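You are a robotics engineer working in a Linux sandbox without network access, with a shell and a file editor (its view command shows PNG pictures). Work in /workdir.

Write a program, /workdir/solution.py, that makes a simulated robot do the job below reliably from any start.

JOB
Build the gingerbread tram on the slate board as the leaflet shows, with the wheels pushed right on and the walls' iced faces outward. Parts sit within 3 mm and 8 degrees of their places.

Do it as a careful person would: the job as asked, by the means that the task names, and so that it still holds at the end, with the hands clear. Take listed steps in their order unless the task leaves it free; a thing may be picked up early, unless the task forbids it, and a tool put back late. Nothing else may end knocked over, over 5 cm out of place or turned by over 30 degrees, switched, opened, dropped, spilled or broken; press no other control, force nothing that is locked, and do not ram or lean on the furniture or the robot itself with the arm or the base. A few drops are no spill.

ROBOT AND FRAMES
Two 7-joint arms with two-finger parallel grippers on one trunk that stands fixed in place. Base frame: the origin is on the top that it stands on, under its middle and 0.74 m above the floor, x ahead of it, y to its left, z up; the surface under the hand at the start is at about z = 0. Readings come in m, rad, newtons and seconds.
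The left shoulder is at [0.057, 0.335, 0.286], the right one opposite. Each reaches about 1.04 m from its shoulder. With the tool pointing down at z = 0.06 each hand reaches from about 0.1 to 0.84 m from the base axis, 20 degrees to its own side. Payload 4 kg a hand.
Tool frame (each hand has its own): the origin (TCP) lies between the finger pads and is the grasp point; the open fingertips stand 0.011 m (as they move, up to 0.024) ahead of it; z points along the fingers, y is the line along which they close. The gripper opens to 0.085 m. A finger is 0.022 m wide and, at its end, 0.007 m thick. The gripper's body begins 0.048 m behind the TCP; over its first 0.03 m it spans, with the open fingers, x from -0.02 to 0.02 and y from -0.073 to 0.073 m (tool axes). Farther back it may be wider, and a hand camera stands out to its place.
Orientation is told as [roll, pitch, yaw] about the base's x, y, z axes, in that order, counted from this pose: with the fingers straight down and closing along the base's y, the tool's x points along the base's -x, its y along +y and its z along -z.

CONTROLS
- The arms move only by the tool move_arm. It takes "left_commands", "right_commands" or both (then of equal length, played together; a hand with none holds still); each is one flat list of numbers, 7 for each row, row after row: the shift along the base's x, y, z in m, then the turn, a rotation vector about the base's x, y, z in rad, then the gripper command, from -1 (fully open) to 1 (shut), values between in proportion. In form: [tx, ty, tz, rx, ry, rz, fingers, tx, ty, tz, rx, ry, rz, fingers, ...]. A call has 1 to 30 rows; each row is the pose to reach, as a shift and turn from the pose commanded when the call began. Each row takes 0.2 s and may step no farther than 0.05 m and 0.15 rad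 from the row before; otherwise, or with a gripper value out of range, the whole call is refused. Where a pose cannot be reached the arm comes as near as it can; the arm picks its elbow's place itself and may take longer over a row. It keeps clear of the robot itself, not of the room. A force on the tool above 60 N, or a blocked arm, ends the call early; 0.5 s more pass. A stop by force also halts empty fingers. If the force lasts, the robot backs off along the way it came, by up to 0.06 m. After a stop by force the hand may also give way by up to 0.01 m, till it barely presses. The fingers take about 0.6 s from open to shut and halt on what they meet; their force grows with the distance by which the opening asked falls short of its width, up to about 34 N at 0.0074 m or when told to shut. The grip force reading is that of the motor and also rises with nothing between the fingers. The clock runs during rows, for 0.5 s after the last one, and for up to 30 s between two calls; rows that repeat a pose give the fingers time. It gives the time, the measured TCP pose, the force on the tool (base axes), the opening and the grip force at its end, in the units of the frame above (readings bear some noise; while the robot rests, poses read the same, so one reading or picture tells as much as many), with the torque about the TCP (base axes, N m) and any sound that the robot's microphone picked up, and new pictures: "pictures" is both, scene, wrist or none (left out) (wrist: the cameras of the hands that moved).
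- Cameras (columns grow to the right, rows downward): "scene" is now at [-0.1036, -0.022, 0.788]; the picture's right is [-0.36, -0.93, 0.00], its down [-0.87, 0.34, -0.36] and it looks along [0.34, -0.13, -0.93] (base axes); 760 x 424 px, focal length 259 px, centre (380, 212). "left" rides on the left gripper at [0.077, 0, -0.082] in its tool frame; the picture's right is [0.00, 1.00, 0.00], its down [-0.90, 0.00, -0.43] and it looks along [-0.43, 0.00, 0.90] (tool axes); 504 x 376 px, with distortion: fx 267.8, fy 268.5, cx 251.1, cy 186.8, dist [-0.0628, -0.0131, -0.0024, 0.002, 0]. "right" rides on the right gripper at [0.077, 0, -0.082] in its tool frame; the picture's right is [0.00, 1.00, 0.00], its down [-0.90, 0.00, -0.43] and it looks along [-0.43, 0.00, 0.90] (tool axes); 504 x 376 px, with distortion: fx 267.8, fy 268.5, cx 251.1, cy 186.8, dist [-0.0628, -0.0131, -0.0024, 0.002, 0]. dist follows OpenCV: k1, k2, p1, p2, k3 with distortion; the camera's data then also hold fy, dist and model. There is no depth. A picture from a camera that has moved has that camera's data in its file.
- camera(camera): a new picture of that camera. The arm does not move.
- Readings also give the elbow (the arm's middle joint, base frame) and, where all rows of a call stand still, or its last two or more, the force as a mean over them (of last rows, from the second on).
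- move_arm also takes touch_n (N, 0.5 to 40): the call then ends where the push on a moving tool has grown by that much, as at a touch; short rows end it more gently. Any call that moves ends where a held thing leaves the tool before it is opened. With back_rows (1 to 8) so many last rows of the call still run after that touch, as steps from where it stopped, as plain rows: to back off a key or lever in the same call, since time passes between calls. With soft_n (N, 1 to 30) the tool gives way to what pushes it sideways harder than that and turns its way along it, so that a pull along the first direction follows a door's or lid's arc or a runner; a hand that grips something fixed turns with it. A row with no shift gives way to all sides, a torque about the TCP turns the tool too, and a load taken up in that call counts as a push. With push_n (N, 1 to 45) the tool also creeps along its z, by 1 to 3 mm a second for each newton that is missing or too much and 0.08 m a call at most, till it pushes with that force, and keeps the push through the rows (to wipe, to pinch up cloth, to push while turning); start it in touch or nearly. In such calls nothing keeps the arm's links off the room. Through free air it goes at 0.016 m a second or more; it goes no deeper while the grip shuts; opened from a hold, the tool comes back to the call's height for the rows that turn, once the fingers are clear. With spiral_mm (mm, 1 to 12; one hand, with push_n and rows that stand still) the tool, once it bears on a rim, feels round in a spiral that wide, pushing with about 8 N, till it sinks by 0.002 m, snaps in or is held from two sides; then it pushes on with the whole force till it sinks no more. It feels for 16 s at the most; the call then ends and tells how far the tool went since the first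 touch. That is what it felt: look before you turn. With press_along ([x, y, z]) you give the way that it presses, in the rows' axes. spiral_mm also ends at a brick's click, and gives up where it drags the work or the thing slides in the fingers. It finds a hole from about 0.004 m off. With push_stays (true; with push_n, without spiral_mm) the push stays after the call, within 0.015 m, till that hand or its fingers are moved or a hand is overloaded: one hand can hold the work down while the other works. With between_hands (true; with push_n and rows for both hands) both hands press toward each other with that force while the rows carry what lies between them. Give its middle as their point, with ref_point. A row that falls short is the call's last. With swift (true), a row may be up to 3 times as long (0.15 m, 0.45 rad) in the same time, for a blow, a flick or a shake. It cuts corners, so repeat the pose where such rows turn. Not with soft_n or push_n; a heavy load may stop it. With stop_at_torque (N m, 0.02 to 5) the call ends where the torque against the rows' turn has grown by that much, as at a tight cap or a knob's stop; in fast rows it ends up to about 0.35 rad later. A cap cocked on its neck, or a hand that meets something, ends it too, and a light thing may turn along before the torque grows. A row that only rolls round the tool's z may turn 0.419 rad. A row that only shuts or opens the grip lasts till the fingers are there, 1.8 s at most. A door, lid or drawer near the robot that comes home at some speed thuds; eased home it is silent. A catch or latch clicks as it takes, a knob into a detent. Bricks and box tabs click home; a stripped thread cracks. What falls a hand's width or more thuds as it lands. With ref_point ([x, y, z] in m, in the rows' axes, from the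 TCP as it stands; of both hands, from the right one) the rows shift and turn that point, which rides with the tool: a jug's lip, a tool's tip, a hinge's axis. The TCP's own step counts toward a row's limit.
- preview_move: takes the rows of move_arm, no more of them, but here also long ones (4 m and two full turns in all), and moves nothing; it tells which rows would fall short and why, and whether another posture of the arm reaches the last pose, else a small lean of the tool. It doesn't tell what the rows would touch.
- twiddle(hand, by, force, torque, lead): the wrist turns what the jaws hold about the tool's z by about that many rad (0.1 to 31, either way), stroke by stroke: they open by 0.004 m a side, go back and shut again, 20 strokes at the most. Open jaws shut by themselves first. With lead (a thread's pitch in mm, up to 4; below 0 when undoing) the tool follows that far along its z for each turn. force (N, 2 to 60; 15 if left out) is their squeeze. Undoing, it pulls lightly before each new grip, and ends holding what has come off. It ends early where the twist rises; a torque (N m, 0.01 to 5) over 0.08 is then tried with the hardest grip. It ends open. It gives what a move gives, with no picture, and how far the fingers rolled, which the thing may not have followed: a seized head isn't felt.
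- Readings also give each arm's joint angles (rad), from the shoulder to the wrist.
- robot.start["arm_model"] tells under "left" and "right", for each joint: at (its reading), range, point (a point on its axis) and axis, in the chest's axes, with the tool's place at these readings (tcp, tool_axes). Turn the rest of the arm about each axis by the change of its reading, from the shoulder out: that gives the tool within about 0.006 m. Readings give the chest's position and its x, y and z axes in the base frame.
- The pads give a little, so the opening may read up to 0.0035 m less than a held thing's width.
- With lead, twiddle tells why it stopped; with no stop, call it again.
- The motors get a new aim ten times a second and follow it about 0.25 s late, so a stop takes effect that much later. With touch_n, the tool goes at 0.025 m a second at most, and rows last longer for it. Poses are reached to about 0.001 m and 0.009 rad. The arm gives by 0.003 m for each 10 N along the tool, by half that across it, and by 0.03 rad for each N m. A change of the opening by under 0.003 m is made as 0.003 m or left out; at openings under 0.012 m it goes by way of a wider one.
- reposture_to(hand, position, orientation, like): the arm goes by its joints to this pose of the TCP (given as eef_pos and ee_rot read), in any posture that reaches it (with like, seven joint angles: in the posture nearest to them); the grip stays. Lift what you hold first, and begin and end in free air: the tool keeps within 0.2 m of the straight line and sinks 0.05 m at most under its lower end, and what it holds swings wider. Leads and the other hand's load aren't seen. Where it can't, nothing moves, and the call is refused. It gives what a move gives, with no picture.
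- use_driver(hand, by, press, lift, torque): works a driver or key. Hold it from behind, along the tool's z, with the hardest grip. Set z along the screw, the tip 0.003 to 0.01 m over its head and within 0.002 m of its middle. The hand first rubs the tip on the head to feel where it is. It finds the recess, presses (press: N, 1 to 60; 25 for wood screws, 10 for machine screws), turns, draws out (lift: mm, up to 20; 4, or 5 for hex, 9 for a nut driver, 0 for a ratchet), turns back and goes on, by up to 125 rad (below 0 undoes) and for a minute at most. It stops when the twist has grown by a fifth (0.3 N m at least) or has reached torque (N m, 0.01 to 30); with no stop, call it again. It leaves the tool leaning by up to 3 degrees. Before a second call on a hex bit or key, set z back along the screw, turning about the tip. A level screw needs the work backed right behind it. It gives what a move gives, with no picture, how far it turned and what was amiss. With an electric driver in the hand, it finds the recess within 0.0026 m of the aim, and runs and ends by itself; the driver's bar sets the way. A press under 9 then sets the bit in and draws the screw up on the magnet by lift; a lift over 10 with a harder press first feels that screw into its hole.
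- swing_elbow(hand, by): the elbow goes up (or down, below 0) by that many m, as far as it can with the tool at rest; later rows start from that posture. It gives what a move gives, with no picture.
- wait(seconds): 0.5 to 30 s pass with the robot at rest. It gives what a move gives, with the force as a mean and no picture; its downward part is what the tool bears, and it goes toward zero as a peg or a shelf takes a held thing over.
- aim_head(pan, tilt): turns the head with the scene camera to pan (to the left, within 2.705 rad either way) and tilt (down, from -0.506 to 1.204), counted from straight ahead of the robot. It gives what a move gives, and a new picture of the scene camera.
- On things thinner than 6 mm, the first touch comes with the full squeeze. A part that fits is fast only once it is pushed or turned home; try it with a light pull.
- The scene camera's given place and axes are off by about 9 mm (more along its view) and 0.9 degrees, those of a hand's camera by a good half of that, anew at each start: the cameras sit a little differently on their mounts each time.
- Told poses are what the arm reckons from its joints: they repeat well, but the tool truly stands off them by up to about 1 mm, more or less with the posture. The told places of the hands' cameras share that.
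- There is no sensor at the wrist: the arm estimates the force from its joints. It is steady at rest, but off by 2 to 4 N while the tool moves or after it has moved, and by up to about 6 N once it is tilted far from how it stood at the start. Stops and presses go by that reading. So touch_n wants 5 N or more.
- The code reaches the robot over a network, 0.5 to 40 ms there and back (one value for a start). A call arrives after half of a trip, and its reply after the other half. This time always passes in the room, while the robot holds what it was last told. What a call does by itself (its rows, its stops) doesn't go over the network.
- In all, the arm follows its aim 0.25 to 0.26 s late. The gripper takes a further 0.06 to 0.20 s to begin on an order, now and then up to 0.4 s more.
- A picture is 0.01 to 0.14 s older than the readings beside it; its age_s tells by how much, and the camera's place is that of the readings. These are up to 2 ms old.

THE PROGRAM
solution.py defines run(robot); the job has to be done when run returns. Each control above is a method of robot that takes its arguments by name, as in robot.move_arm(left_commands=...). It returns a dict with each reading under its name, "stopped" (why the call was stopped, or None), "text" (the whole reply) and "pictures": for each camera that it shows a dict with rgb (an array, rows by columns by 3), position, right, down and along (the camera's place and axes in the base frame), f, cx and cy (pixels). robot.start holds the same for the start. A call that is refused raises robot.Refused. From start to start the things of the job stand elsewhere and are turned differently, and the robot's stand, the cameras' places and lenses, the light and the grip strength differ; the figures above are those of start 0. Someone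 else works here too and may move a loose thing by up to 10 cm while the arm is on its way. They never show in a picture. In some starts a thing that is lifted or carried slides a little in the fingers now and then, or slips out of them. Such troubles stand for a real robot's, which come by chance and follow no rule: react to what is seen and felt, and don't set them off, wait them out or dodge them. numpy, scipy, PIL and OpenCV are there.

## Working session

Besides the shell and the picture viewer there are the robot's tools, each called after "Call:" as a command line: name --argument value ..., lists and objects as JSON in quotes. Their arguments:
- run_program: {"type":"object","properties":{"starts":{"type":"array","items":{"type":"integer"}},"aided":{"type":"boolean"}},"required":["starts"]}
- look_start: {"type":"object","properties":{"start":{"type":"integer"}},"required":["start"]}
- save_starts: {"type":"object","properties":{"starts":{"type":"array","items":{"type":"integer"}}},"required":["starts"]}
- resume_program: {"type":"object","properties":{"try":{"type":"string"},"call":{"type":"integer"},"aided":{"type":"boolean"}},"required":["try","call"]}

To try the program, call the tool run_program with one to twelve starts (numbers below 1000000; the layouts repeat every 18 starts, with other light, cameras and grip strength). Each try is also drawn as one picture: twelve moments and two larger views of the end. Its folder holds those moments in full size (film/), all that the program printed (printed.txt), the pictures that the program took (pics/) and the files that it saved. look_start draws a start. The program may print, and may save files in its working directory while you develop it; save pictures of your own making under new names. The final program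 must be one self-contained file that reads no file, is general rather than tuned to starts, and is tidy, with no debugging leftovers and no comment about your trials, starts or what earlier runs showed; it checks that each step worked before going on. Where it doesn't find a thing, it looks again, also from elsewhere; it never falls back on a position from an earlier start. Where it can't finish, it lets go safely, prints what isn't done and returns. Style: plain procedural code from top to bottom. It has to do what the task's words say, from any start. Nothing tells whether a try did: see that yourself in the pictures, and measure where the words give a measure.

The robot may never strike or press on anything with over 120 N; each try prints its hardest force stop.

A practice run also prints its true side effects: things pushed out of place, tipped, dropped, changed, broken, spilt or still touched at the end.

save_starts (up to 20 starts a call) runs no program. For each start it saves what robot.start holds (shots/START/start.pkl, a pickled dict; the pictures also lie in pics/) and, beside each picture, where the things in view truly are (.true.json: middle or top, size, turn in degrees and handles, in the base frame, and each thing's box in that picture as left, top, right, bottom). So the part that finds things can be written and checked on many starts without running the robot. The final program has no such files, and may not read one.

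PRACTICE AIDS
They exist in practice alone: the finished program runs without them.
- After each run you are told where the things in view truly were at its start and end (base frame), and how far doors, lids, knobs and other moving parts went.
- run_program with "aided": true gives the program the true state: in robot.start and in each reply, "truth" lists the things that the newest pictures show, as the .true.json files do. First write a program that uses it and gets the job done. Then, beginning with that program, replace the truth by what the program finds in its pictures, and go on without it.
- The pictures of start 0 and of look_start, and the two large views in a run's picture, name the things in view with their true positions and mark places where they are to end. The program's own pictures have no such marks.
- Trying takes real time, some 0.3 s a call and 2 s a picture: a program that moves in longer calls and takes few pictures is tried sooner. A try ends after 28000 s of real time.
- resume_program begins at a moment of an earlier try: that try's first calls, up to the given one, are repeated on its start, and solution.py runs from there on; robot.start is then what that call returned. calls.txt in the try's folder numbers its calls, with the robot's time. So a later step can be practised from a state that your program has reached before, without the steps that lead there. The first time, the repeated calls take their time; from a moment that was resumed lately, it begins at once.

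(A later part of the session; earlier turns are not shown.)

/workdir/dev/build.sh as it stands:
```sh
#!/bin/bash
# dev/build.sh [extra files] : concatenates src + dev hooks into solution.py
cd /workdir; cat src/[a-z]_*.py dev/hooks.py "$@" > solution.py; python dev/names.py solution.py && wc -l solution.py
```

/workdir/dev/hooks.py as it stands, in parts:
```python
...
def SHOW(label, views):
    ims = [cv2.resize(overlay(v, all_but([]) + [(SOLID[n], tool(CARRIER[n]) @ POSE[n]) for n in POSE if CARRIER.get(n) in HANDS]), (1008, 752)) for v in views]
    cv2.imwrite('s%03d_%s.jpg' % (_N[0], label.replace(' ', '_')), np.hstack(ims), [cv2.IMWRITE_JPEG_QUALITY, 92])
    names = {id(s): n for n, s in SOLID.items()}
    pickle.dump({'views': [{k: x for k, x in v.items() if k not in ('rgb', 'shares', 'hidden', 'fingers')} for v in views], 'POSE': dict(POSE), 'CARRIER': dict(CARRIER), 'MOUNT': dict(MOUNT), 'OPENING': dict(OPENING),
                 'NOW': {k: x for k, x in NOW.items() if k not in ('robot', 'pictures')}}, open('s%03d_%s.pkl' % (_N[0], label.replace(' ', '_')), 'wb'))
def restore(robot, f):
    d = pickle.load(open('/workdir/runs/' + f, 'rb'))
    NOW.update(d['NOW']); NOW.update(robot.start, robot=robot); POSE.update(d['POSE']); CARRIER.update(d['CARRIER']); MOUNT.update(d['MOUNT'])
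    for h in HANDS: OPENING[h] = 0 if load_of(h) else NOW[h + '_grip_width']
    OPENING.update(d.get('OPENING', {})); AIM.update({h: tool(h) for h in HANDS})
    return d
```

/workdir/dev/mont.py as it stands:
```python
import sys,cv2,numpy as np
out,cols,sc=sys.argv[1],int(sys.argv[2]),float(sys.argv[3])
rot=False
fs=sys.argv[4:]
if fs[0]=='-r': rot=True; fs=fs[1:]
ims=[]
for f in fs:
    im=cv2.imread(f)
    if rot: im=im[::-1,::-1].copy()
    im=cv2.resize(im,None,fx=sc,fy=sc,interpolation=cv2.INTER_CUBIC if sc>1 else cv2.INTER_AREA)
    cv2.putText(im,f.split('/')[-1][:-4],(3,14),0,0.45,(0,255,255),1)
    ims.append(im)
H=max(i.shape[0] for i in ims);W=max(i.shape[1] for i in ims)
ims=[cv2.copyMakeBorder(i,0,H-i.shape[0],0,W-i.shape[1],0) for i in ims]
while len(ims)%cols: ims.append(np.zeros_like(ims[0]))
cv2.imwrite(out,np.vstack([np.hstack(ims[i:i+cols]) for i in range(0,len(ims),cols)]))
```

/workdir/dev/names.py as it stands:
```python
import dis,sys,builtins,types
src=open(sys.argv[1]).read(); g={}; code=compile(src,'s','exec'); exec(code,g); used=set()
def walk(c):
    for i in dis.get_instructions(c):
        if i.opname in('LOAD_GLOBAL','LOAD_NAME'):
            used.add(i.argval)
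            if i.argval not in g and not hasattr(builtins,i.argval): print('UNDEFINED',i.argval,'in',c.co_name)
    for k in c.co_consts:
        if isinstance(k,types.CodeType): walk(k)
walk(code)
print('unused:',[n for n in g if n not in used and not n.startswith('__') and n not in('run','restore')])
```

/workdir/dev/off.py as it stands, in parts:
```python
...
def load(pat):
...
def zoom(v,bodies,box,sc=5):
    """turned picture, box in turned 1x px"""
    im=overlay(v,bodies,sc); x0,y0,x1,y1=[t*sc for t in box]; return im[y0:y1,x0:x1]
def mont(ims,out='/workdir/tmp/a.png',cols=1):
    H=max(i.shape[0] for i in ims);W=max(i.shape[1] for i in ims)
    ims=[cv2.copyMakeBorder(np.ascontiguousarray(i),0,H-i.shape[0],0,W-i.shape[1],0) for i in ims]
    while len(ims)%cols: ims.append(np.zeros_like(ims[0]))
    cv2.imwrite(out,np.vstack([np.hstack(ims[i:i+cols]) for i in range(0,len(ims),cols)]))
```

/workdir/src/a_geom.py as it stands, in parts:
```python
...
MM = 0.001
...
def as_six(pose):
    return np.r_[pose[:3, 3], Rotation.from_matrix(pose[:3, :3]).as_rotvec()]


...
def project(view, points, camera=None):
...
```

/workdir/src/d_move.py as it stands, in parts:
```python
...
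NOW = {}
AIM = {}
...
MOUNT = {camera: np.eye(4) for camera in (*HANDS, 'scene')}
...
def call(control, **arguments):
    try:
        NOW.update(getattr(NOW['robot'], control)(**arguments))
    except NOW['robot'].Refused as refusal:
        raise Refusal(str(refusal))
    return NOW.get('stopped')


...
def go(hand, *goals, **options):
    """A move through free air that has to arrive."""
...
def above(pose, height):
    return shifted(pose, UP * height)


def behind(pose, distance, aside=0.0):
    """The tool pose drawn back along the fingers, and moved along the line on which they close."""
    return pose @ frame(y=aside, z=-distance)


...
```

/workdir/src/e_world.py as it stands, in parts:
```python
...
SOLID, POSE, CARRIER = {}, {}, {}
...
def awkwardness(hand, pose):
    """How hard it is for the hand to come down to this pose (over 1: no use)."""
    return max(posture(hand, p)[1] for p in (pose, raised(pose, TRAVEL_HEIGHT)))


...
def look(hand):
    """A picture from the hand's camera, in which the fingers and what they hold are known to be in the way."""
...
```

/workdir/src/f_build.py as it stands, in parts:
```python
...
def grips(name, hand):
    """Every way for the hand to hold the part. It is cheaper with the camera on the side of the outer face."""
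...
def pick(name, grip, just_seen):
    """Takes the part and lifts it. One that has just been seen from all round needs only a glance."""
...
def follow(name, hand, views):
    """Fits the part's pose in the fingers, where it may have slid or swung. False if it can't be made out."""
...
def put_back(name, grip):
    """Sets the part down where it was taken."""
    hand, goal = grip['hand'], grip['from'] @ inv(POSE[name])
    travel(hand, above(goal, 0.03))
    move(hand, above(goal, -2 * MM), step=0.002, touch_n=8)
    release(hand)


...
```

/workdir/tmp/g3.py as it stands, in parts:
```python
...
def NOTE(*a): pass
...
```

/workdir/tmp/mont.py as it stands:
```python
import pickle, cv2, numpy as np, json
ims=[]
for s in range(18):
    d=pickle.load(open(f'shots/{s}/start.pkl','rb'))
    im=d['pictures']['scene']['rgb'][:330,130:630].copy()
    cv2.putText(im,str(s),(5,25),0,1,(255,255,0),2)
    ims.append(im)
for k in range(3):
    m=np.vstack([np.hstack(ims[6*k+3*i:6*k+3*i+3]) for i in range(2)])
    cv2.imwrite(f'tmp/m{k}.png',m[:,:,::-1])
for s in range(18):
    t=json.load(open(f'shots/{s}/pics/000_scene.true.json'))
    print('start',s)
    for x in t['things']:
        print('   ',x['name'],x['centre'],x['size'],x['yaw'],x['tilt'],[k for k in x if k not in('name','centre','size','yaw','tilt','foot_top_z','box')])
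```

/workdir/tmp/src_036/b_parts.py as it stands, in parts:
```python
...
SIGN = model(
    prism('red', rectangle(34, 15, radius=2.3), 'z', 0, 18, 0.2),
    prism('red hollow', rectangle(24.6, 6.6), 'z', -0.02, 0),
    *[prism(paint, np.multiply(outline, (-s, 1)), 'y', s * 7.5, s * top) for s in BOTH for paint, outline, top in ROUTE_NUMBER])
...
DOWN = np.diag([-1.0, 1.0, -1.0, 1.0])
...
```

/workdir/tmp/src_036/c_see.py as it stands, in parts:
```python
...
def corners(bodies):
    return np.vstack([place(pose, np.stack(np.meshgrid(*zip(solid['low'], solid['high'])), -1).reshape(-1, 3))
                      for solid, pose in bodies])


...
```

View /workdir/tmp/a.png

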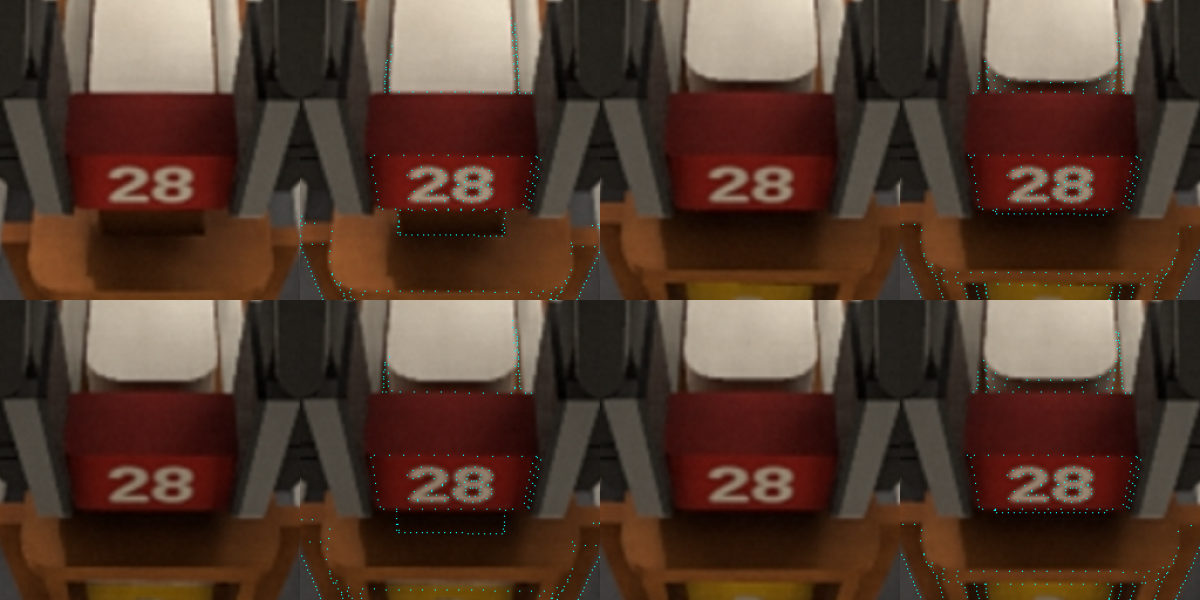

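```bash
cd /workdir; grep -E "width|grip " runs/041_start7/log.txt | cut -c1-110 | tail -14; sed -n '/^\[668 /,/^\[697 /p' runs/041_start7/log.txt | cut -c1-150; cat > tmp/s1.py <<'E'
exec(open('/workdir/dev/off.py').read())
for pat in ['041_start7/s745_sign_1_place','041_start7/s749_sign_1_place','041_start7/s794_sign_1_place','041_start9/s4[89]?_sign_1_place','041_start1/s8[45]?_sign_1_place','030_start8/s*_sign_1_place']:
    vs=load(pat); h=CARRIER['sign 1']
    print(pat, h, as_six(POSE['sign 1']@DOWN if POSE['sign 1'][0,0]<0 else POSE['sign 1'])/MM, POSE['sign 1'][:3,:3].round(3).tolist(), as_six(MOUNT[h])/MM)
E
python tmp/s1.py
```

```text
[508 1201/899] width 57.700 13.800 [-1.0, 0.6, 4.9]
[538 1247/954] grip side wall 1 ('left', 8, 0, 345, 11.5, 0) 6.006 False [ 64.41 -20.52  30.  ]
[547 1279/966] width 58.500 17.600 [-1.1, 0.1, 2.1]
[550 1283/972] second grip ('right', 0, 0, 0, 0, 0) 0.024 1.054
[558 1306/986] width 4.400 36.900 [2.5, 1.0, 0.4]
[583 1360/1030] grip side wall 2 ('left', 0, 0, 0, 0, 0) 0.512 True [ 0.    0.   62.97]
[594 1389/1042] width 4.800 37.600 [-1.1, 0.9, 2.8]
[619 1434/1088] grip roof ('right', 0, 1, 15, 0, 180) 1.293 True [ 5.    0.   31.66]
[630 1471/1098] width 29.200 23.800 [0.6, -0.6, -1.4]
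[668 1536/1166] grip sign 1 ('right', 0, 0, 0, 0, 180) 0.553 True [ 0.    0.   27.42]
[676 1554/1171] grip sign 1 ('right', 0, 0, 0, 0, 180) 0.702 True [ 0.    0.   23.42]
[686 1565/1177] width 31.800 18.900 [1.5, -2.1, -0.4]
[726 1650/1242] grip sign 1 ('right', 0, 1, 0, 0, 180) 0.512 True [ 0.    0.   23.42]
[735 1672/1249] width 32.600 15.100 [0.0, -0.9, -2.0]
[668 1536/1163] place [282.26  32.56  -0.21] [ 0.    0.02 -0.08  0.63  1.2  -1.78] 0.869 271
[668 1536/1164]   shows roof 0.958
[668 1536/1164] CHECK roof [ 0.26 -0.04  0.65 -3.32  1.39  2.22] 0.980 1058 True
[668 1536/1166] grip sign 1 ('right', 0, 0, 0, 0, 180) 0.553 True [ 0.    0.   27.42]
[673 1551/1170]   spot sign 1 [  -5.      4.36    3.95   -0.63    1.26 -327.17] 0.988 83
[673 1551/1170] TROUBLE sign 1 the sign 1 has been moved
[676 1554/1171] grip sign 1 ('right', 0, 0, 0, 0, 180) 0.702 True [ 0.    0.   23.42]
[681 1559/1174]   spot sign 1 [-0.03  0.23 -0.   -1.37  1.4  -3.77] 0.953 82
[683 1561/1175] part sign 1 [-0.01  0.02  0.06 -0.55  1.47 -0.28] 0.982 223 z 1.053
[686 1565/1177] width 31.800 18.900 [1.5, -2.1, -0.4]
[692 1575/1183] held sign 1 [-0.19  0.29 -0.52 -1.57 -2.31  1.99] 0.830 112 0.830 1
[692 1575/1184]   spot board [-0.65  0.24  0.44 -1.63  2.66  1.  ] 0.930 587
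[694 1578/1188] place [281.89  32.61   0.91] [ 0.04  0.   -0.06 -0.27 -1.18 -0.13] 0.973 619
[697 1584/1192] DROP sign 1 move_arm [352.2  62.6 198.6] board [ 70.    28.59 198.01]
041_start7/s745_sign_1_place right [   -1.15     0.77    22.92 -2220.56 -2217.89    11.84] [[0.001, 1.0, -0.008], [1.0, -0.001, -0.003], [-0.003, -0.008, -1.0]] [  0.19   4.52  -4.52 -10.03   7.45  -4.75]
041_start7/s749_sign_1_place right [   -0.99     0.66    22.9  -2220.7  -2216.55    12.76] [[0.002, 1.0, -0.009], [1.0, -0.002, -0.003], [-0.003, -0.009, -1.0]] [  0.19   4.52  -4.52 -10.03   7.45  -4.75]
041_start7/s794_sign_1_place right [   -0.95     1.02    22.84 -2226.02 -2212.37    18.08] [[0.006, 1.0, -0.01], [1.0, -0.006, -0.006], [-0.006, -0.01, -1.0]] [  0.19   4.52  -4.52 -10.03   7.45  -4.75]
041_start9/s4[89]?_sign_1_place left [   -0.69     0.23    22.03     2.93     0.59 -1568.58] [[-0.002, 1.0, 0.001], [1.0, 0.002, 0.002], [0.002, 0.001, -1.0]] [ -2.41  -0.72  -5.65  -2.15   0.17 -10.32]
041_start1/s8[45]?_sign_1_place left [    0.53     0.66    22.61 -2221.34 -2217.25     3.86] [[0.002, 1.0, -0.004], [1.0, -0.002, 0.0], [0.0, -0.004, -1.0]] [ 0.86  2.74  3.44 -0.2  -2.13 -2.  ]
030_start8/s*_sign_1_place left [   -0.24     0.09    24.07 -2221.89 -2219.84     0.43] [[0.001, 1.0, -0.001], [1.0, -0.001, 0.0], [0.0, -0.001, -1.0]] [ 4.41 -3.42  5.4  -7.23  2.48 -8.09]
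```

```bash
cd /workdir; for d in runs/0{29,30,35,36,39,41}_start* $(ls -d runs/0[12]?_start7); do echo -n "$(basename $d): "; grep -h -E "width" $d/log.txt 2>/dev/null | awk '{printf "%.1f/%.0f ", $4, $5}'; echo; done; ls -d runs/*start7
```

```text
029_start2: 26.9/12 26.5/12 26.5/12 26.5/12 39.1/15 6.1/15 72.8/11 6.1/13 4.8/37 29.2/16 33.3/14 33.3/14 5.1/38 4.8/14 
029_start4: 26.5/11 26.5/11 26.8/11 26.5/10 39.3/13 72.8/11 5.7/27 6.0/11 5.7/27 29.1/16 33.3/13 33.3/13 5.7/26 5.7/27 
029_start5: 26.4/12 26.4/12 26.8/10 26.4/10 39.2/14 72.8/10 72.8/10 5.9/11 5.3/29 29.3/15 33.2/12 33.2/12 5.3/29 
030_start10: 26.6/10 26.3/12 26.6/11 26.6/11 
030_start11: 26.4/11 26.4/12 26.4/13 26.4/12 39.1/14 72.7/11 72.7/12 6.0/15 5.3/39 29.3/16 33.1/15 33.1/15 4.8/38 
030_start12: 26.4/12 26.4/12 26.4/12 26.4/12 39.2/15 72.8/12 72.8/12 6.0/12 4.8/30 29.2/18 33.2/15 33.2/15 4.8/29 
030_start13: 26.5/18 26.5/16 26.5/16 26.5/15 39.3/18 
030_start14: 26.2/13 27.3/13 26.9/13 26.2/14 26.2/13 39.2/16 72.8/12 72.8/13 5.6/26 5.6/26 29.0/16 33.3/15 33.3/16 33.6/16 33.3/15 33.3/15 5.6/27 49.3/13 5.6/26 
030_start16: 26.7/13 26.5/11 26.5/10 26.5/11 39.3/14 72.7/11 72.7/10 6.0/10 4.7/32 29.3/15 33.3/13 33.3/14 5.3/33 
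030_start6: 26.3/9 26.9/9 26.3/9 26.3/8 39.2/10 5.9/8 72.8/8 5.9/8 5.6/22 29.7/14 33.6/11 33.6/11 5.9/8 
030_start8: 26.5/11 26.5/11 26.5/11 26.5/11 39.4/16 5.5/28 72.9/11 5.1/27 5.5/27 29.3/17 33.1/16 33.1/17 5.1/27 
030_start9: 27.4/12 26.3/12 26.3/11 26.3/11 52.9/14 72.7/11 72.7/12 6.1/15 5.0/38 29.5/17 33.1/15 33.1/15 5.0/38 
035_start1: 26.4/12 26.4/12 26.8/16 
035_start10: 26.6/10 26.6/11 26.3/12 26.3/10 26.3/11 27.4/12 27.4/12 52.9/14 72.7/11 72.7/11 5.8/28 
035_start13: 26.5/15 26.5/15 26.5/15 26.5/16 26.5/15 26.5/15 52.7/18 72.5/14 72.5/15 58.7/18 5.3/39 4.7/38 4.7/38 6.0/15 29.3/24 32.8/19 16.8/21 33.5/20 33.3/19 4.7/38 
035_start17: 26.4/9 26.9/11 27.2/11 27.2/11 26.4/9 26.9/10 53.2/11 53.2/12 72.8/10 6.0/23 72.8/9 5.6/23 6.0/9 5.6/23 29.2/14 33.7/11 33.2/11 5.6/22 
036_start1: 26.8/13 26.4/12 26.8/13 26.4/16 26.4/12 26.8/13 52.8/15 72.8/12 72.8/12 4.8/38 
036_start10: 26.3/12 26.6/11 26.6/11 26.6/12 26.3/12 26.3/12 53.3/12 72.7/10 72.7/11 6.1/9 6.1/10 6.1/9 29.2/14 33.1/14 33.1/14 14.8/17 
036_start13: 26.7/15 26.5/16 26.5/16 26.5/16 26.5/16 52.7/19 72.5/15 72.5/14 72.5/14 6.0/16 6.0/16 29.3/23 29.3/24 32.8/19 32.8/19 14.7/21 32.8/19 
039_start1: 26.4/12 26.4/12 26.4/15 26.8/14 26.8/13 26.4/12 52.8/16 72.8/12 72.8/12 6.0/15 
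039_start13: 26.5/15 26.5/15 26.5/16 26.5/16 26.5/16 26.7/15 52.7/19 72.5/15 72.5/15 5.3/39 74.5/23 5.3/39 6.0/16 29.3/23 33.3/19 14.5/21 33.3/19 4.7/38 49.5/18 4.5/37 4.0/38 4.0/37 
039_start3: 26.4/11 26.9/11 26.4/12 26.4/12 53.1/13 53.1/13 72.8/10 6.1/13 6.1/11 5.1/36 29.1/16 33.6/15 33.3/14 14.7/15 33.3/13 14.7/15 49.3/10 
041_start1: 26.4/13 26.8/12 26.4/12 26.4/13 26.4/13 26.4/13 52.8/16 72.8/11 72.8/12 4.4/38 4.0/14 6.0/16 29.2/20 29.2/20 33.2/16 33.2/16 33.2/16 14.8/22 6.0/15 50.0/14 49.2/13 
041_start15: 26.9/9 26.3/8 26.9/8 26.3/8 53.2/11 72.8/8 72.8/8 5.9/9 58.8/11 57.1/4 58.0/7 
041_start7: 25.9/19 26.3/18 26.6/18 26.3/17 26.3/19 52.9/19 52.5/19 72.5/16 5.2/38 4.4/38 57.7/14 58.5/18 4.4/37 4.8/38 29.2/24 31.8/19 32.6/15 
041_start9: 26.3/11 26.6/12 26.3/12 26.3/12 52.9/14 72.7/11 72.7/12 6.1/13 5.0/38 29.5/17 33.1/14 33.1/15 33.1/16 33.1/15 4.7/37 
runs/007_start7
runs/041_start7ls: cannot access 'runs/0[12]?_start7': No such file or directory
```

```bash
cd /workdir; ls shots/7 shots/7/pics; python - <<'E'
import json,glob
for s in (7,8,13,2):
    for f in sorted(glob.glob(f'shots/{s}/pics/*scene*.true.json')):
        d=json.load(open(f))
        d=d if isinstance(d,list) else d.get('things',d)
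        for t in d:
            if 'sign' in json.dumps(t): print(s,t)
E
```

```text
shots/7:
pics
start.pkl

shots/7/pics:
000_left.json
000_left.png
000_left.true.json
000_right.json
000_right.png
000_right.true.json
000_scene.json
000_scene.png
000_scene.true.json
7 {'name': 'marzipan sign', 'centre': [0.202, 0.152, 0.009], 'size': [0.034, 0.015, 0.018], 'yaw': -143.0, 'tilt': 0, 'foot_top_z': [0.0, 0.018], 'box': [351, 216, 359, 229]}
7 {'name': 'marzipan sign', 'centre': [0.056, 0.086, 0.009], 'size': [0.034, 0.015, 0.018], 'yaw': 92.0, 'tilt': 0, 'foot_top_z': [0.0, 0.018], 'box': [359, 267, 371, 275]}
8 {'name': 'marzipan sign', 'centre': [0.241, 0.093, 0.009], 'size': [0.034, 0.015, 0.018], 'yaw': -123.0, 'tilt': 0, 'foot_top_z': [0.0, 0.018], 'box': [349, 228, 360, 239]}
8 {'name': 'marzipan sign', 'centre': [0.369, -0.144, 0.009], 'size': [0.034, 0.015, 0.018], 'yaw': -28.0, 'tilt': 0, 'foot_top_z': [0.0, 0.018], 'box': [421, 196, 430, 207]}
13 {'name': 'marzipan sign', 'centre': [0.495, -0.002, 0.009], 'size': [0.034, 0.015, 0.018], 'yaw': -174.0, 'tilt': 0, 'foot_top_z': [0.0, 0.018], 'box': [292, 202, 301, 213]}
2 {'name': 'marzipan sign', 'centre': [0.502, 0.097, 0.009], 'size': [0.034, 0.015, 0.018], 'yaw': 126.0, 'tilt': 0, 'foot_top_z': [0.0, 0.018], 'box': [304, 136, 317, 149]}
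2 {'name': 'marzipan sign', 'centre': [0.147, -0.024, 0.009], 'size': [0.034, 0.015, 0.018], 'yaw': 49.0, 'tilt': 0, 'foot_top_z': [0.0, 0.018], 'box': [358, 249, 372, 262]}
```

View /workdir/runs/041_start7/film.png

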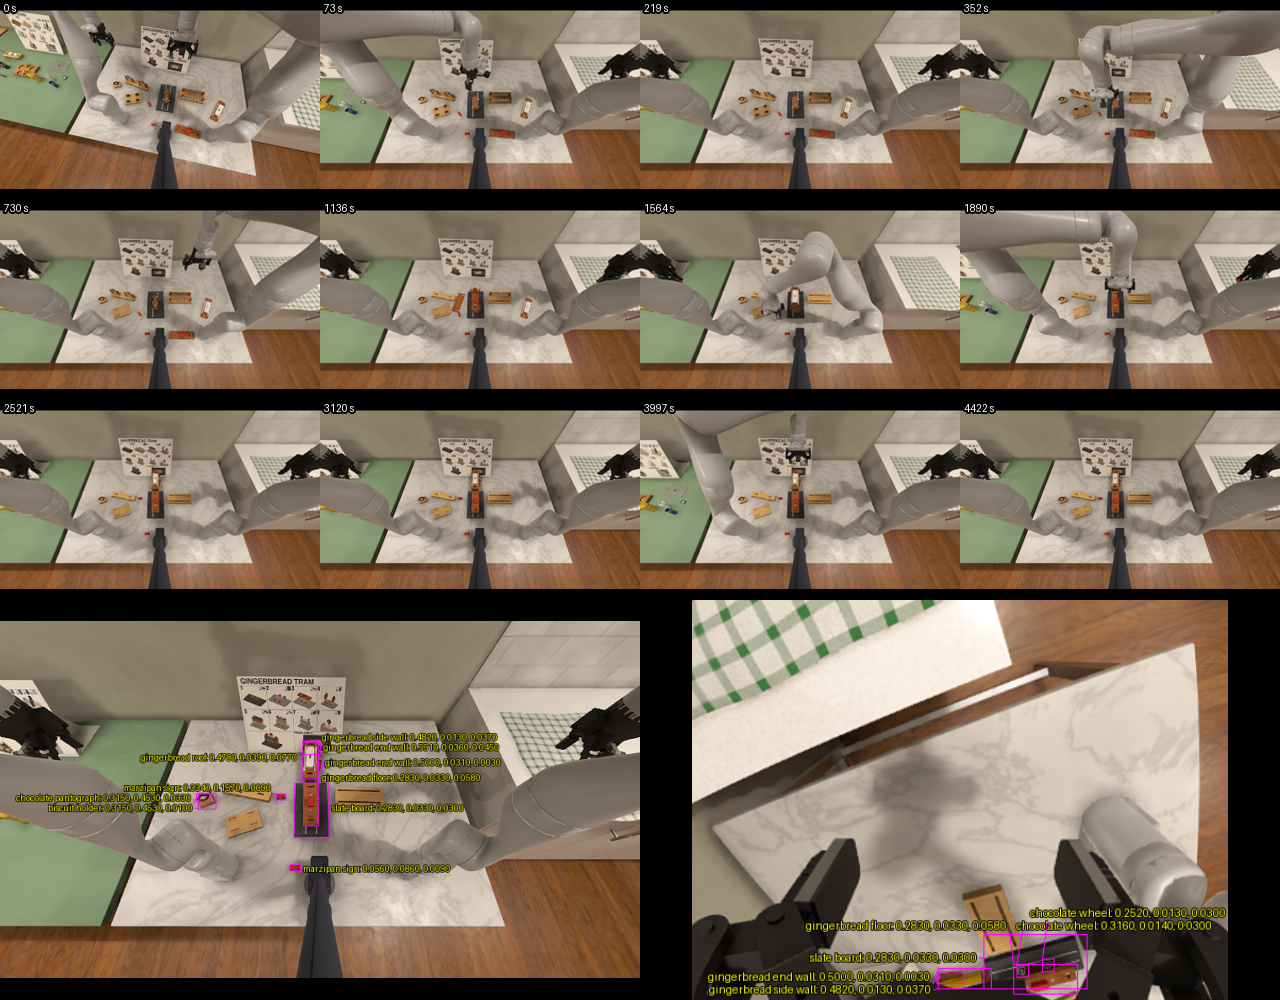

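```bash
cd /workdir; ls runs/041_start7/*survey*; cat > dev/x8.py <<'E'

def run(robot):
    restore(robot, '041_start7/' + SURV)
    name = 'sign 1'
    for hand, deep in (('right', 0), ('right', 4), ('left', 0)):
        opts = [g for g in grips(name, hand) if g['key'][1] == 0 and g['key'][3] == 0 and g['key'][4] == 0 and g['key'][5] == 180 and g['opening'] > 0.049]
        grip = min(opts, key=lambda g: awkwardness(hand, POSE[name] @ g['turn'] @ g['hold']))
        grip['hold'] = behind(grip['hold'], deep * MM)
        for _ in range(2):
            try:
                pick(name, grip, False); break
            except Trouble as t: NOTE('T', t)
        for k in range(4):
            call('wait', seconds=0.5); NOTE('w', hand, NOW[hand + '_grip_width'] / MM, NOW[hand + '_finger_force'])
        go(hand, above(AIM[hand], 0.05))
        for k in range(2):
            v = [look(hand)]; follow(name, hand, v); NOTE('w', hand, NOW[hand + '_grip_width'] / MM, NOW[hand + '_finger_force'], POSE[name][:3, 3] / MM)
        SHOW('held', v)
        put_back(name, grip)
E
echo "SURV='$(basename runs/041_start7/*survey*.pkl)'" >> dev/x8.py; dev/build.sh dev/x8.py
```

```text
runs/041_start7/s057_survey.jpg
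runs/041_start7/s057_survey.pkl
unused: []
1818 solution.py
```

Call:
resume_program --try "041_start7" --call 57

```text
start 7: the program ran to its end; ended at 307 s after 76 calls; force stops 0; side effects: none; picture: runs/042_start7/film.png
truly, at the start (base frame, m): slate board middle [0.283, 0.033, 0.03], turned 1.0 degrees; chocolate wheel middle [0.187, 0.314, 0.02], turned -70.0 degrees; chocolate wheel middle [0.234, 0.331, 0.02], turned -70.0 degrees; chocolate wheel middle [0.211, 0.248, 0.02], turned -70.0 degrees; chocolate wheel middle [0.258, 0.265, 0.02], turned -70.0 degrees; gingerbread floor middle [0.057, -0.154, 0.012], turned 84.0 degrees; gingerbread end wall middle [0.365, 0.354, 0.053], turned -102.0 degrees; gingerbread end wall middle [0.34, 0.236, 0.053], turned -102.0 degrees; gingerbread side wall middle [0.305, -0.157, 0.036], turned -92.0 degrees; gingerbread side wall middle [0.357, -0.159, 0.036], turned -92.0 degrees; gingerbread roof middle [0.254, -0.364, 0.01], turned -24.0 degrees; marzipan sign middle [0.202, 0.152, 0.009], turned -143.0 degrees; marzipan sign middle [0.056, 0.086, 0.009], turned 92.0 degrees; chocolate pantograph middle [0.315, 0.453, 0.033], turned -64.0 degrees; biscuit holder middle [0.315, 0.453, 0.01], turned -64.0 degrees; biscuit holder middle [0.352, 0.295, 0.011], turned -102.0 degrees
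truly, at the end (base frame, m): slate board middle [0.283, 0.033, 0.03], turned 1.0 degrees; chocolate wheel middle [0.187, 0.314, 0.02], turned -70.0 degrees; chocolate wheel middle [0.234, 0.331, 0.02], turned -70.0 degrees; chocolate wheel middle [0.211, 0.248, 0.02], turned -70.0 degrees; chocolate wheel middle [0.258, 0.265, 0.02], turned -70.0 degrees; gingerbread floor middle [0.057, -0.154, 0.012], turned 84.0 degrees; gingerbread end wall middle [0.365, 0.354, 0.053], turned -102.0 degrees; gingerbread end wall middle [0.34, 0.236, 0.053], turned -102.0 degrees; gingerbread side wall middle [0.305, -0.157, 0.036], turned -92.0 degrees; gingerbread side wall middle [0.357, -0.159, 0.036], turned -92.0 degrees; gingerbread roof middle [0.254, -0.364, 0.01], turned -24.0 degrees; marzipan sign middle [0.203, 0.152, 0.009], turned -144.0 degrees; marzipan sign middle [0.056, 0.086, 0.009], turned 92.0 degrees; chocolate pantograph middle [0.315, 0.453, 0.033], turned -64.0 degrees; biscuit holder middle [0.223, 0.289, 0.006], turned -70.0 degrees; biscuit holder middle [0.352, 0.295, 0.011], turned -102.0 degrees
```

```bash
cd /workdir; cut -c1-150 runs/042_start7/log.txt
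```

```text
[5 210/91]   spot sign 1 [-2.8   0.05  3.8   0.75  0.56 -5.72] 0.966 86
[7 212/93] part sign 1 [-0.01 -0.    0.03 -1.18  1.08 -0.16] 0.957 225 z 0.227
[10 216/95] width 32.600 19.000 [-0.5, -0.7, -0.4]
[12 219/98] w right 32.600 19.000
[13 220/99] w right 32.600 18.000
[14 221/100] w right 32.600 18.600
[15 222/101] w right 32.600 18.700
[17 223/103] held sign 1 [ 0.47 -0.39 -0.97 -0.87 -2.79  1.06] 0.816 111 0.816 1
[17 223/103] w right 32.600 18.800 [ 0.01 -0.67 22.68]
[18 223/104] held sign 1 [ 0.37  0.01 -0.53 -0.32 -3.71  0.35] 0.815 110 0.815 1
[18 223/104] w right 32.600 18.800 [ 0.3  -0.65 22.14]
[30 240/118]   spot sign 1 [-1.   -1.93 -4.63  2.49  2.76  3.49] 0.921 82
[32 242/119] part sign 1 [-0.07  0.06  0.06  2.47  7.86 -2.49] 0.911 214 z -1.162
[35 246/122] width 32.600 18.200 [-0.5, -0.5, -0.1]
[37 249/125] w right 32.600 17.900
[38 250/126] w right 32.600 18.100
[39 251/127] w right 32.600 18.100
[40 252/127] w right 32.600 18.400
[42 253/129] held sign 1 [ 0.22 -0.59 -1.03 -1.17 -5.03  1.61] 0.815 110 0.815 1
[42 253/129] w right 32.600 18.100 [ 0.57 -0.56 26.37]
[43 253/130] held sign 1 [ 0.6  -0.09 -0.61 -0.68 -4.32  0.6 ] 0.809 110 0.809 1
[43 253/130] w right 32.600 18.100 [ 1.06 -0.64 25.76]
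[56 281/148]   spot sign 1 [ 3.72  1.91 -6.01 -0.81 -2.79  8.11] 0.964 80
[58 284/150] part sign 1 [ 0.1  -0.13  0.25  4.29 -4.97 -2.07] 0.767 171 z -1.294
[61 288/153] width 32.600 17.900 [-0.9, 0.1, 3.6]
[63 291/156] w left 32.600 17.000
[64 292/157] w left 32.600 17.900
[65 293/158] w left 32.600 17.500
[66 294/159] w left 32.600 17.700
[68 295/161] held sign 1 [ 0.01  0.3  -0.17 -2.12  5.15  2.29] 0.942 130 0.942 1
[68 295/161] w left 32.600 17.700 [-0.32  0.69 24.19]
[69 295/161] held sign 1 [ 0.08 -0.   -0.04 -1.52  3.11  1.53] 0.942 129 0.942 1
[69 295/161] w left 32.600 17.700 [-0.17  0.72 24.15]
```

```bash
cd /workdir; ls runs/042_start7/*held*; cat > tmp/s1.py <<'E'
exec(open('/workdir/dev/off.py').read())
ims=[]
for pat in ['042_start7/s018_held','042_start7/s069_held','041_start7/s745_sign_1_place']:
    vs=load(pat); h=CARRIER['sign 1']; v=vs[0]
    Q=v['tools'][h][0]@POSE['sign 1']
    px=np.array([503,375])-project(v,corners([(SIGN,Q)])); c=px.mean(0).astype(int)
    box=(c[0]-55,c[1]-40,c[0]+55,c[1]+40)
    ims+=[zoom(v,[],box,6),zoom(v,[(SIGN,Q)],box,6)]
mont(ims,cols=2)
E
python tmp/s1.py
```

```text
runs/042_start7/s018_held.jpg
runs/042_start7/s018_held.pkl
runs/042_start7/s043_held.jpg
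runs/042_start7/s043_held.pkl
runs/042_start7/s069_held.jpg
runs/042_start7/s069_held.pkl
```

View /workdir/tmp/a.png

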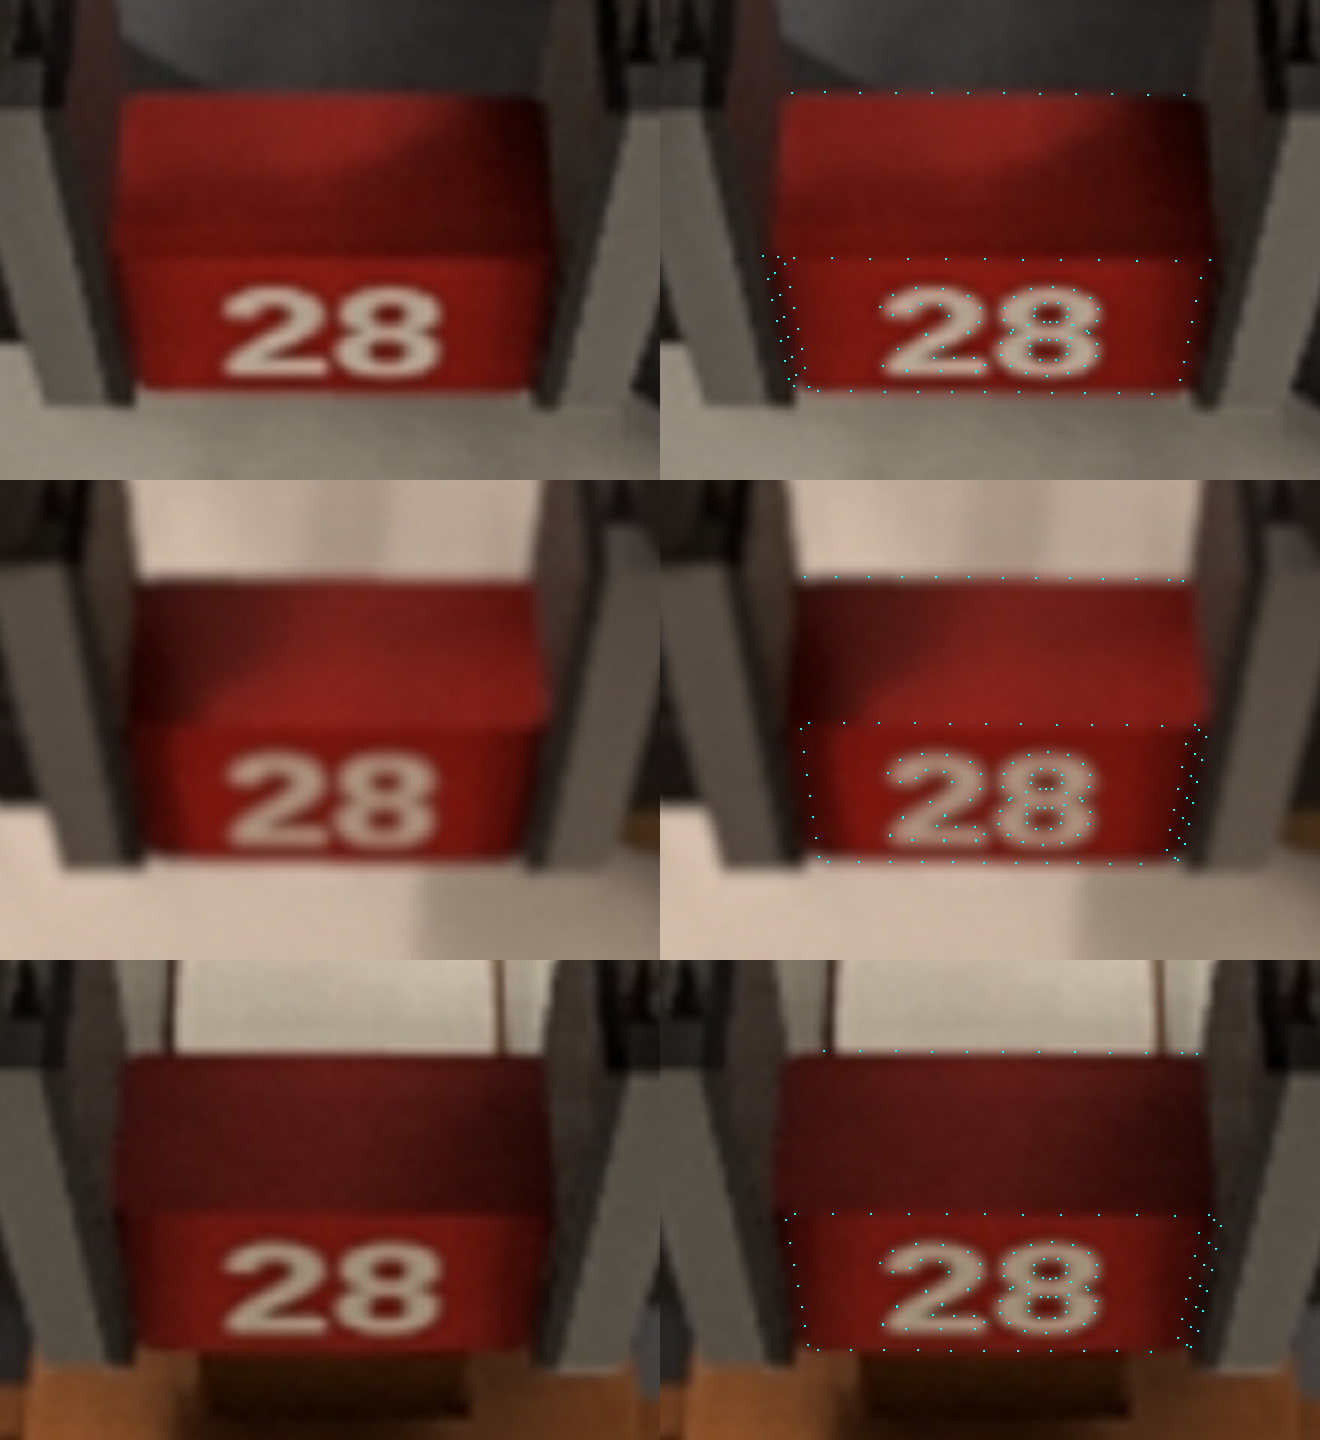

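```bash
cd /workdir; tail -25 runs/036_start13/log.txt | cut -c1-140; dev/build.sh
```

```text
[936 2531/2294]   spot board [  43.72    1.69   -1.9     0.73    1.56 -612.29] 0.113 80
[936 2531/2297]   spot board [ -43.75   -2.06   -2.25   -2.55   -2.96 -603.69] 0.101 71
[939 2547/2310]   spot board [ -6.94  -4.22  -3.96  -1.33   1.54 194.26] 0.088 61
[939 2547/2312]   spot board [  6.81   3.85  -4.44   1.51   0.33 186.1 ] 0.085 57
[939 2547/2312] guess board 0.449 [282.14 -71.57]
[939 2547/2315]   spot board [ -23.1   -34.37   -3.43  -10.3    -3.87 -550.49] 0.151 113
[939 2547/2318]   spot board [ -4.09   2.58  -0.64  -5.99   2.4  -70.44] 0.148 109
[939 2547/2321]   spot board [ -66.65    3.4    -1.5    -6.53    0.9  -355.95] 0.189 151
[939 2547/2324]   spot board [  66.73   -3.44   -1.51    6.82   -0.79 -355.95] 0.193 153
[944 2581/2350]   spot board [  20.31  -81.82    2.69   -8.69   -2.66 1213.68] 0.184 124
[944 2581/2353]   spot board [ -20.57   82.28    1.14   15.44    5.04 1214.95] 0.206 138
[944 2581/2353] guess board 0.432 [  22.84 -297.16]
[946 2596/2363] detour
[948 2602/2367] detour by rows
[949 2602/2368] preview right hand would fall short: row 4, 5, 6 (row 4: the arm would meet the robot's body; short by 0.043 m and 0.035 rad
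[950 2602/2368] detour
[952 2603/2369] detour by rows
[953 2603/2369] preview right hand would fall short: row 12, 13, 14, 15, 16 (row 12: the arm would meet the robot's body; short by 0.016 m a
[955 2609/2373] detour
[957 2615/2378] detour by rows
[962 2620/2385]   spot board [ 37.92  47.92   1.56  -0.76  -0.16 187.82] 0.122 115
[962 2620/2388]   spot board [-37.29 -47.97   0.81   0.31   0.34 187.55] 0.126 119
[962 2620/2388] TROUBLE sign 1 the board is nowhere to be seen
[970 2649/3001] drag sign 1 left -0.082 [ 0.81 -1.05  9.11] [-33.82  -9.    -0.  ] 0.000
[980 2705/3022] TROUBLE sign 1 the sign 1 was hemmed in
unused: []
1798 solution.py
```

Call:
run_program --starts '[7]'

```text
start 7: the program ran to its end; ended at 7992 s after 1932 calls; force stops 0; side effects: none; picture: runs/043_start7/film.png
truly, at the start (base frame, m): slate board middle [0.283, 0.033, 0.03], turned 1.0 degrees; chocolate wheel middle [0.187, 0.314, 0.02], turned -70.0 degrees; chocolate wheel middle [0.234, 0.331, 0.02], turned -70.0 degrees; chocolate wheel middle [0.211, 0.248, 0.02], turned -70.0 degrees; chocolate wheel middle [0.258, 0.265, 0.02], turned -70.0 degrees; gingerbread floor middle [0.057, -0.154, 0.012], turned 84.0 degrees; gingerbread end wall middle [0.365, 0.354, 0.053], turned -102.0 degrees; gingerbread end wall middle [0.34, 0.236, 0.053], turned -102.0 degrees; gingerbread side wall middle [0.305, -0.157, 0.036], turned -92.0 degrees; gingerbread side wall middle [0.357, -0.159, 0.036], turned -92.0 degrees; gingerbread roof middle [0.254, -0.364, 0.01], turned -24.0 degrees; marzipan sign middle [0.202, 0.152, 0.009], turned -143.0 degrees; marzipan sign middle [0.056, 0.086, 0.009], turned 92.0 degrees; chocolate pantograph middle [0.315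, 0.453, 0.033], turned -64.0 degrees; biscuit holder middle [0.315, 0.453, 0.01], turned -64.0 degrees; biscuit holder middle [0.352, 0.295, 0.011], turned -102.0 degrees
truly, at the end (base frame, m): slate board middle [0.283, 0.032, 0.03], turned 1.0 degrees; chocolate wheel middle [0.315, 0.013, 0.03], turned -179.0 degrees; chocolate wheel middle [0.251, 0.012, 0.03], turned 1.0 degrees; gingerbread floor middle [0.283, 0.032, 0.058], turned -179.0 degrees; gingerbread end wall middle [0.552, 0.027, 0.045], turned 92.0 degrees; gingerbread end wall middle [0.471, 0.046, 0.003], turned -86.0 degrees; gingerbread side wall middle [0.481, 0.052, 0.039], turned 178.0 degrees; gingerbread side wall middle [0.483, 0.004, 0.037], turned 0.0 degrees; gingerbread roof middle [0.481, 0.024, 0.078], turned -179.0 degrees; marzipan sign middle [0.201, 0.151, 0.009], turned -144.0 degrees; marzipan sign middle [0.056, 0.086, 0.009], turned 92.0 degrees; chocolate pantograph middle [0.315, 0.453, 0.033], turned -64.0 degrees; biscuit holder middle [0.315, 0.453, 0.01], turned -64.0 degrees
Trying the sign 1 again: the sign 1 does not go in
Trying the sign 1 again: the board is nowhere to be seen
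No picture from there: no hand gets there
Trying the sign 1 again: the board is nowhere to be seen
No picture from there: no hand gets there
Trying the sign 1 again: the board is nowhere to be seen
No picture from there: no hand gets there
Trying the sign 1 again: the board is nowhere to be seen
No picture from there: no hand gets there
Trying the sign 1 again: the board is nowhere to be seen
No picture from there: no hand gets there
Trying the sign 1 again: the board is nowhere to be seen
No picture from there: no hand gets there
Trying the sign 1 again: the board is nowhere to be seen
No picture from there: no hand gets there
No picture from there: no hand gets there
Trying the sign 1 again: the board is nowhere to be seen
No picture from there: no hand gets there
Trying the sign 1 again: the board is nowhere to be seen
No picture from there: no hand gets there
No picture from there: no hand gets there
Trying the sign 1 again: the board is nowhere to be seen
No picture from there: no hand gets there
Trying the sign 1 again: the board is nowhere to be seen
Stopping: the sign 1 could not be set in
Not done: sign 1, sign 2, pantograph
```

```bash
cd /workdir; grep -E "CHECK roof|sign 1|pushed" runs/043_start7/log.txt | sed -n '/CHECK roof/,$p' | grep -v -E "held|shows|spot" | head -12 | cut -c1-140; ls runs/043_start7/*roof_check*; grep -B3 -A8 "width 32.8" runs/036_start13/log.txt | tail -1 >/dev/null; awk '/grip sign 1 \(.right., 0, 1, 0, 0, 180\)/{f=1} f&&/width|pushed|caught|TROUBLE|CHECK/{print; n++} n>8{exit}' runs/036_start13/log.txt | cut -c1-120; sed -n '/^\[363 /,/^\[498 /p' runs/041_start15/log.txt | grep -v -E "stray|shows" | cut -c1-150; python dev/mont.py tmp/a.png 1 0.38 runs/041_start15/s363_side_wall_1_fallen.jpg; ls runs/041_start15/*trouble*jpg
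```

```text
[406 878/791] CHECK roof [ 1.3  -0.1   1.75 -1.55 -5.67 -0.31] 0.980 1083 True
[406 878/792] grip sign 1 ('right', 0, 0, 0, 0, 180) 0.386 True [ 0.    0.   27.42]
[414 903/803] part sign 1 [-0.02  0.01  0.02 -0.28  1.82 -0.76] 0.928 218 z 0.532
[429 930/826] pushed [0.73 0.39 9.24] [0.0, -2.4, 0.1]
[430 930/828] caught sign 1 [9.45 9.45] [1.14 1.14] 0.009
[434 938/840] pushed [0.82 0.49 9.55] [1.4, -1.4, -0.8]
[435 938/842] caught sign 1 [9.18 9.18] [1.16 1.16] 0.007
[443 951/859] pushed [ 0.69 -0.09  9.42] [1.0, -1.0, -0.5]
[444 951/861] caught sign 1 [9.58 9.58] [1.97 1.97] 0.001
[448 960/872] pushed [0.2  0.47 9.28] [0.9, -0.9, 0.0]
[449 960/874] caught sign 1 [9.27 9.27] [0.95 0.95] 0.006
[455 970/887] pushed [0.02 0.38 9.39] [1.3, -0.6, -0.9]
runs/043_start7/s406_roof_check.jpg
runs/043_start7/s406_roof_check.pkl
[698 1409/1057] width 32.800 18.600 [-1.5, 0.1, 0.0]
[827 2008/1709] TROUBLE sign 1 the board is nowhere to be seen
[962 2620/2388] TROUBLE sign 1 the board is nowhere to be seen
[980 2705/3022] TROUBLE sign 1 the sign 1 was hemmed in
[363 755/524] fallen side wall 1 (0.89, 2487) [ 435.53 -206.57   13.32] up [-0.    0.93  0.36] [(0.88, 12486), (0.88, 12478), (0.88, 12481), (0.88, 12
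[363 755/525] is home side wall 1 -54.535 168.126
[363 755/529] TROUBLE side wall 1 there is no way to get at the side wall 1
[389 817/585] fallen side wall 1 (0.9, 3072) [ 436.08 -206.58   13.41] up [0.01 0.94 0.35] [(0.89, 14697), (0.89, 14720), (0.89, 14697), (0.89, 14695)
[389 817/586] is home side wall 1 -54.175 168.248
[389 817/594] grip side wall 1 ('left', 7, 0, 210, -11.5, 0) 6.869 False [-19.12  21.48  30.  ]
[396 856/606] glance side wall 1 [-2.5   0.63 -1.47 14.32  3.95 -5.35] 0.886 1181
[399 861/607] width 58.800 10.700 [1.4, 2.2, 2.1]
[402 865/611] held side wall 1 [-0.07  0.24 -0.13  0.12  2.17 -3.28] 0.845 1041 0.845 1
[402 865/619] second grip ('right', 1, 0, 0, 0, 180) 0.676 1.067
[403 865/622] detour
[405 874/625] detour by rows
[406 874/625] preview left hand would fall short: row 7, 8, 9, 10, 11, 12, 13, 14, 15, 16, 17, 18, 19, 20, 21, 22, 23, 24, 25, 26 (row 7: joint 6, 7 a
[406 874/625] TROUBLE side wall 1 the left arm cannot get there
[409 876/627] held side wall 1 [ 0.43 -0.18  0.19 -1.9   0.25 -0.11] 0.845 1003 0.845 1
[409 876/631] second grip ('right', 1, 0, 0, 0, 180) 0.676 1.064
[410 876/634] detour
[412 881/634] detour by rows
[413 881/635] preview left hand would fall short: row 7, 8, 9, 10, 11, 12, 13, 14, 15, 16, 17, 18, 19, 20, 21, 22, 23, 24, 25, 26 (row 7: joint 6, 7 a
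[413 881/635] TROUBLE side wall 1 the left arm cannot get there
[420 894/646] grip side wall 1 ('left', 6, 0, 180, 0, 0) 4.596 False [20.   18.17 30.  ]
[425 904/650]   spot side wall 1 [-0.51 -0.67 -0.43 -3.12  0.87  5.23] 0.917 752
[427 905/651] part side wall 1 [ 0.17  0.05  0.01 -3.24 -0.65  4.04] 0.887 1882 z 3.409
[430 909/653] width 57.100 3.500 [-0.4, 0.9, 3.6]
[431 910/654] TROUBLE side wall 1 stopped in row 4 (left hand): the held thing left the tool; the commanded pose is now the measured one
[461 965/704] fallen side wall 1 (0.91, 2428) [ 436.1  -206.65   13.4 ] up [-0.    0.93  0.37] [(0.91, 12723), (0.91, 12731), (0.91, 12718), (0.91, 12
[461 965/705] is home side wall 1 -54.691 168.527
[461 965/710] TROUBLE side wall 1 there is no way to get at the side wall 1
[487 1028/762] fallen side wall 1 (0.85, 2931) [ 436.79 -206.89   13.58] up [0.01 0.94 0.35] [(0.85, 14286), (0.85, 14306), (0.85, 14320), (0.85, 1432
[487 1028/763] is home side wall 1 -53.993 168.854
[487 1028/765] grip side wall 1 ('left', 6, 0, 180, 0, 180) 4.628 False [20.   18.17 30.  ]
[494 1064/777] glance side wall 1 [-1.35  0.82 -1.96  8.29  3.79 -4.67] 0.838 990
[497 1068/778] width 58.000 7.100 [-0.3, 0.7, 2.7]
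[498 1069/779] TROUBLE side wall 1 stopped in row 4 (left hand): the held thing left the tool; the commanded pose is now the measured one
runs/041_start15/s103_wheel_2_trouble.jpg
runs/041_start15/s277_end_wall_2_trouble.jpg
runs/041_start15/s336_side_wall_1_trouble.jpg
runs/041_start15/s407_side_wall_1_trouble.jpg
runs/041_start15/s414_side_wall_1_trouble.jpg
runs/041_start15/s432_side_wall_1_trouble.jpg
runs/041_start15/s499_side_wall_1_trouble.jpg
```

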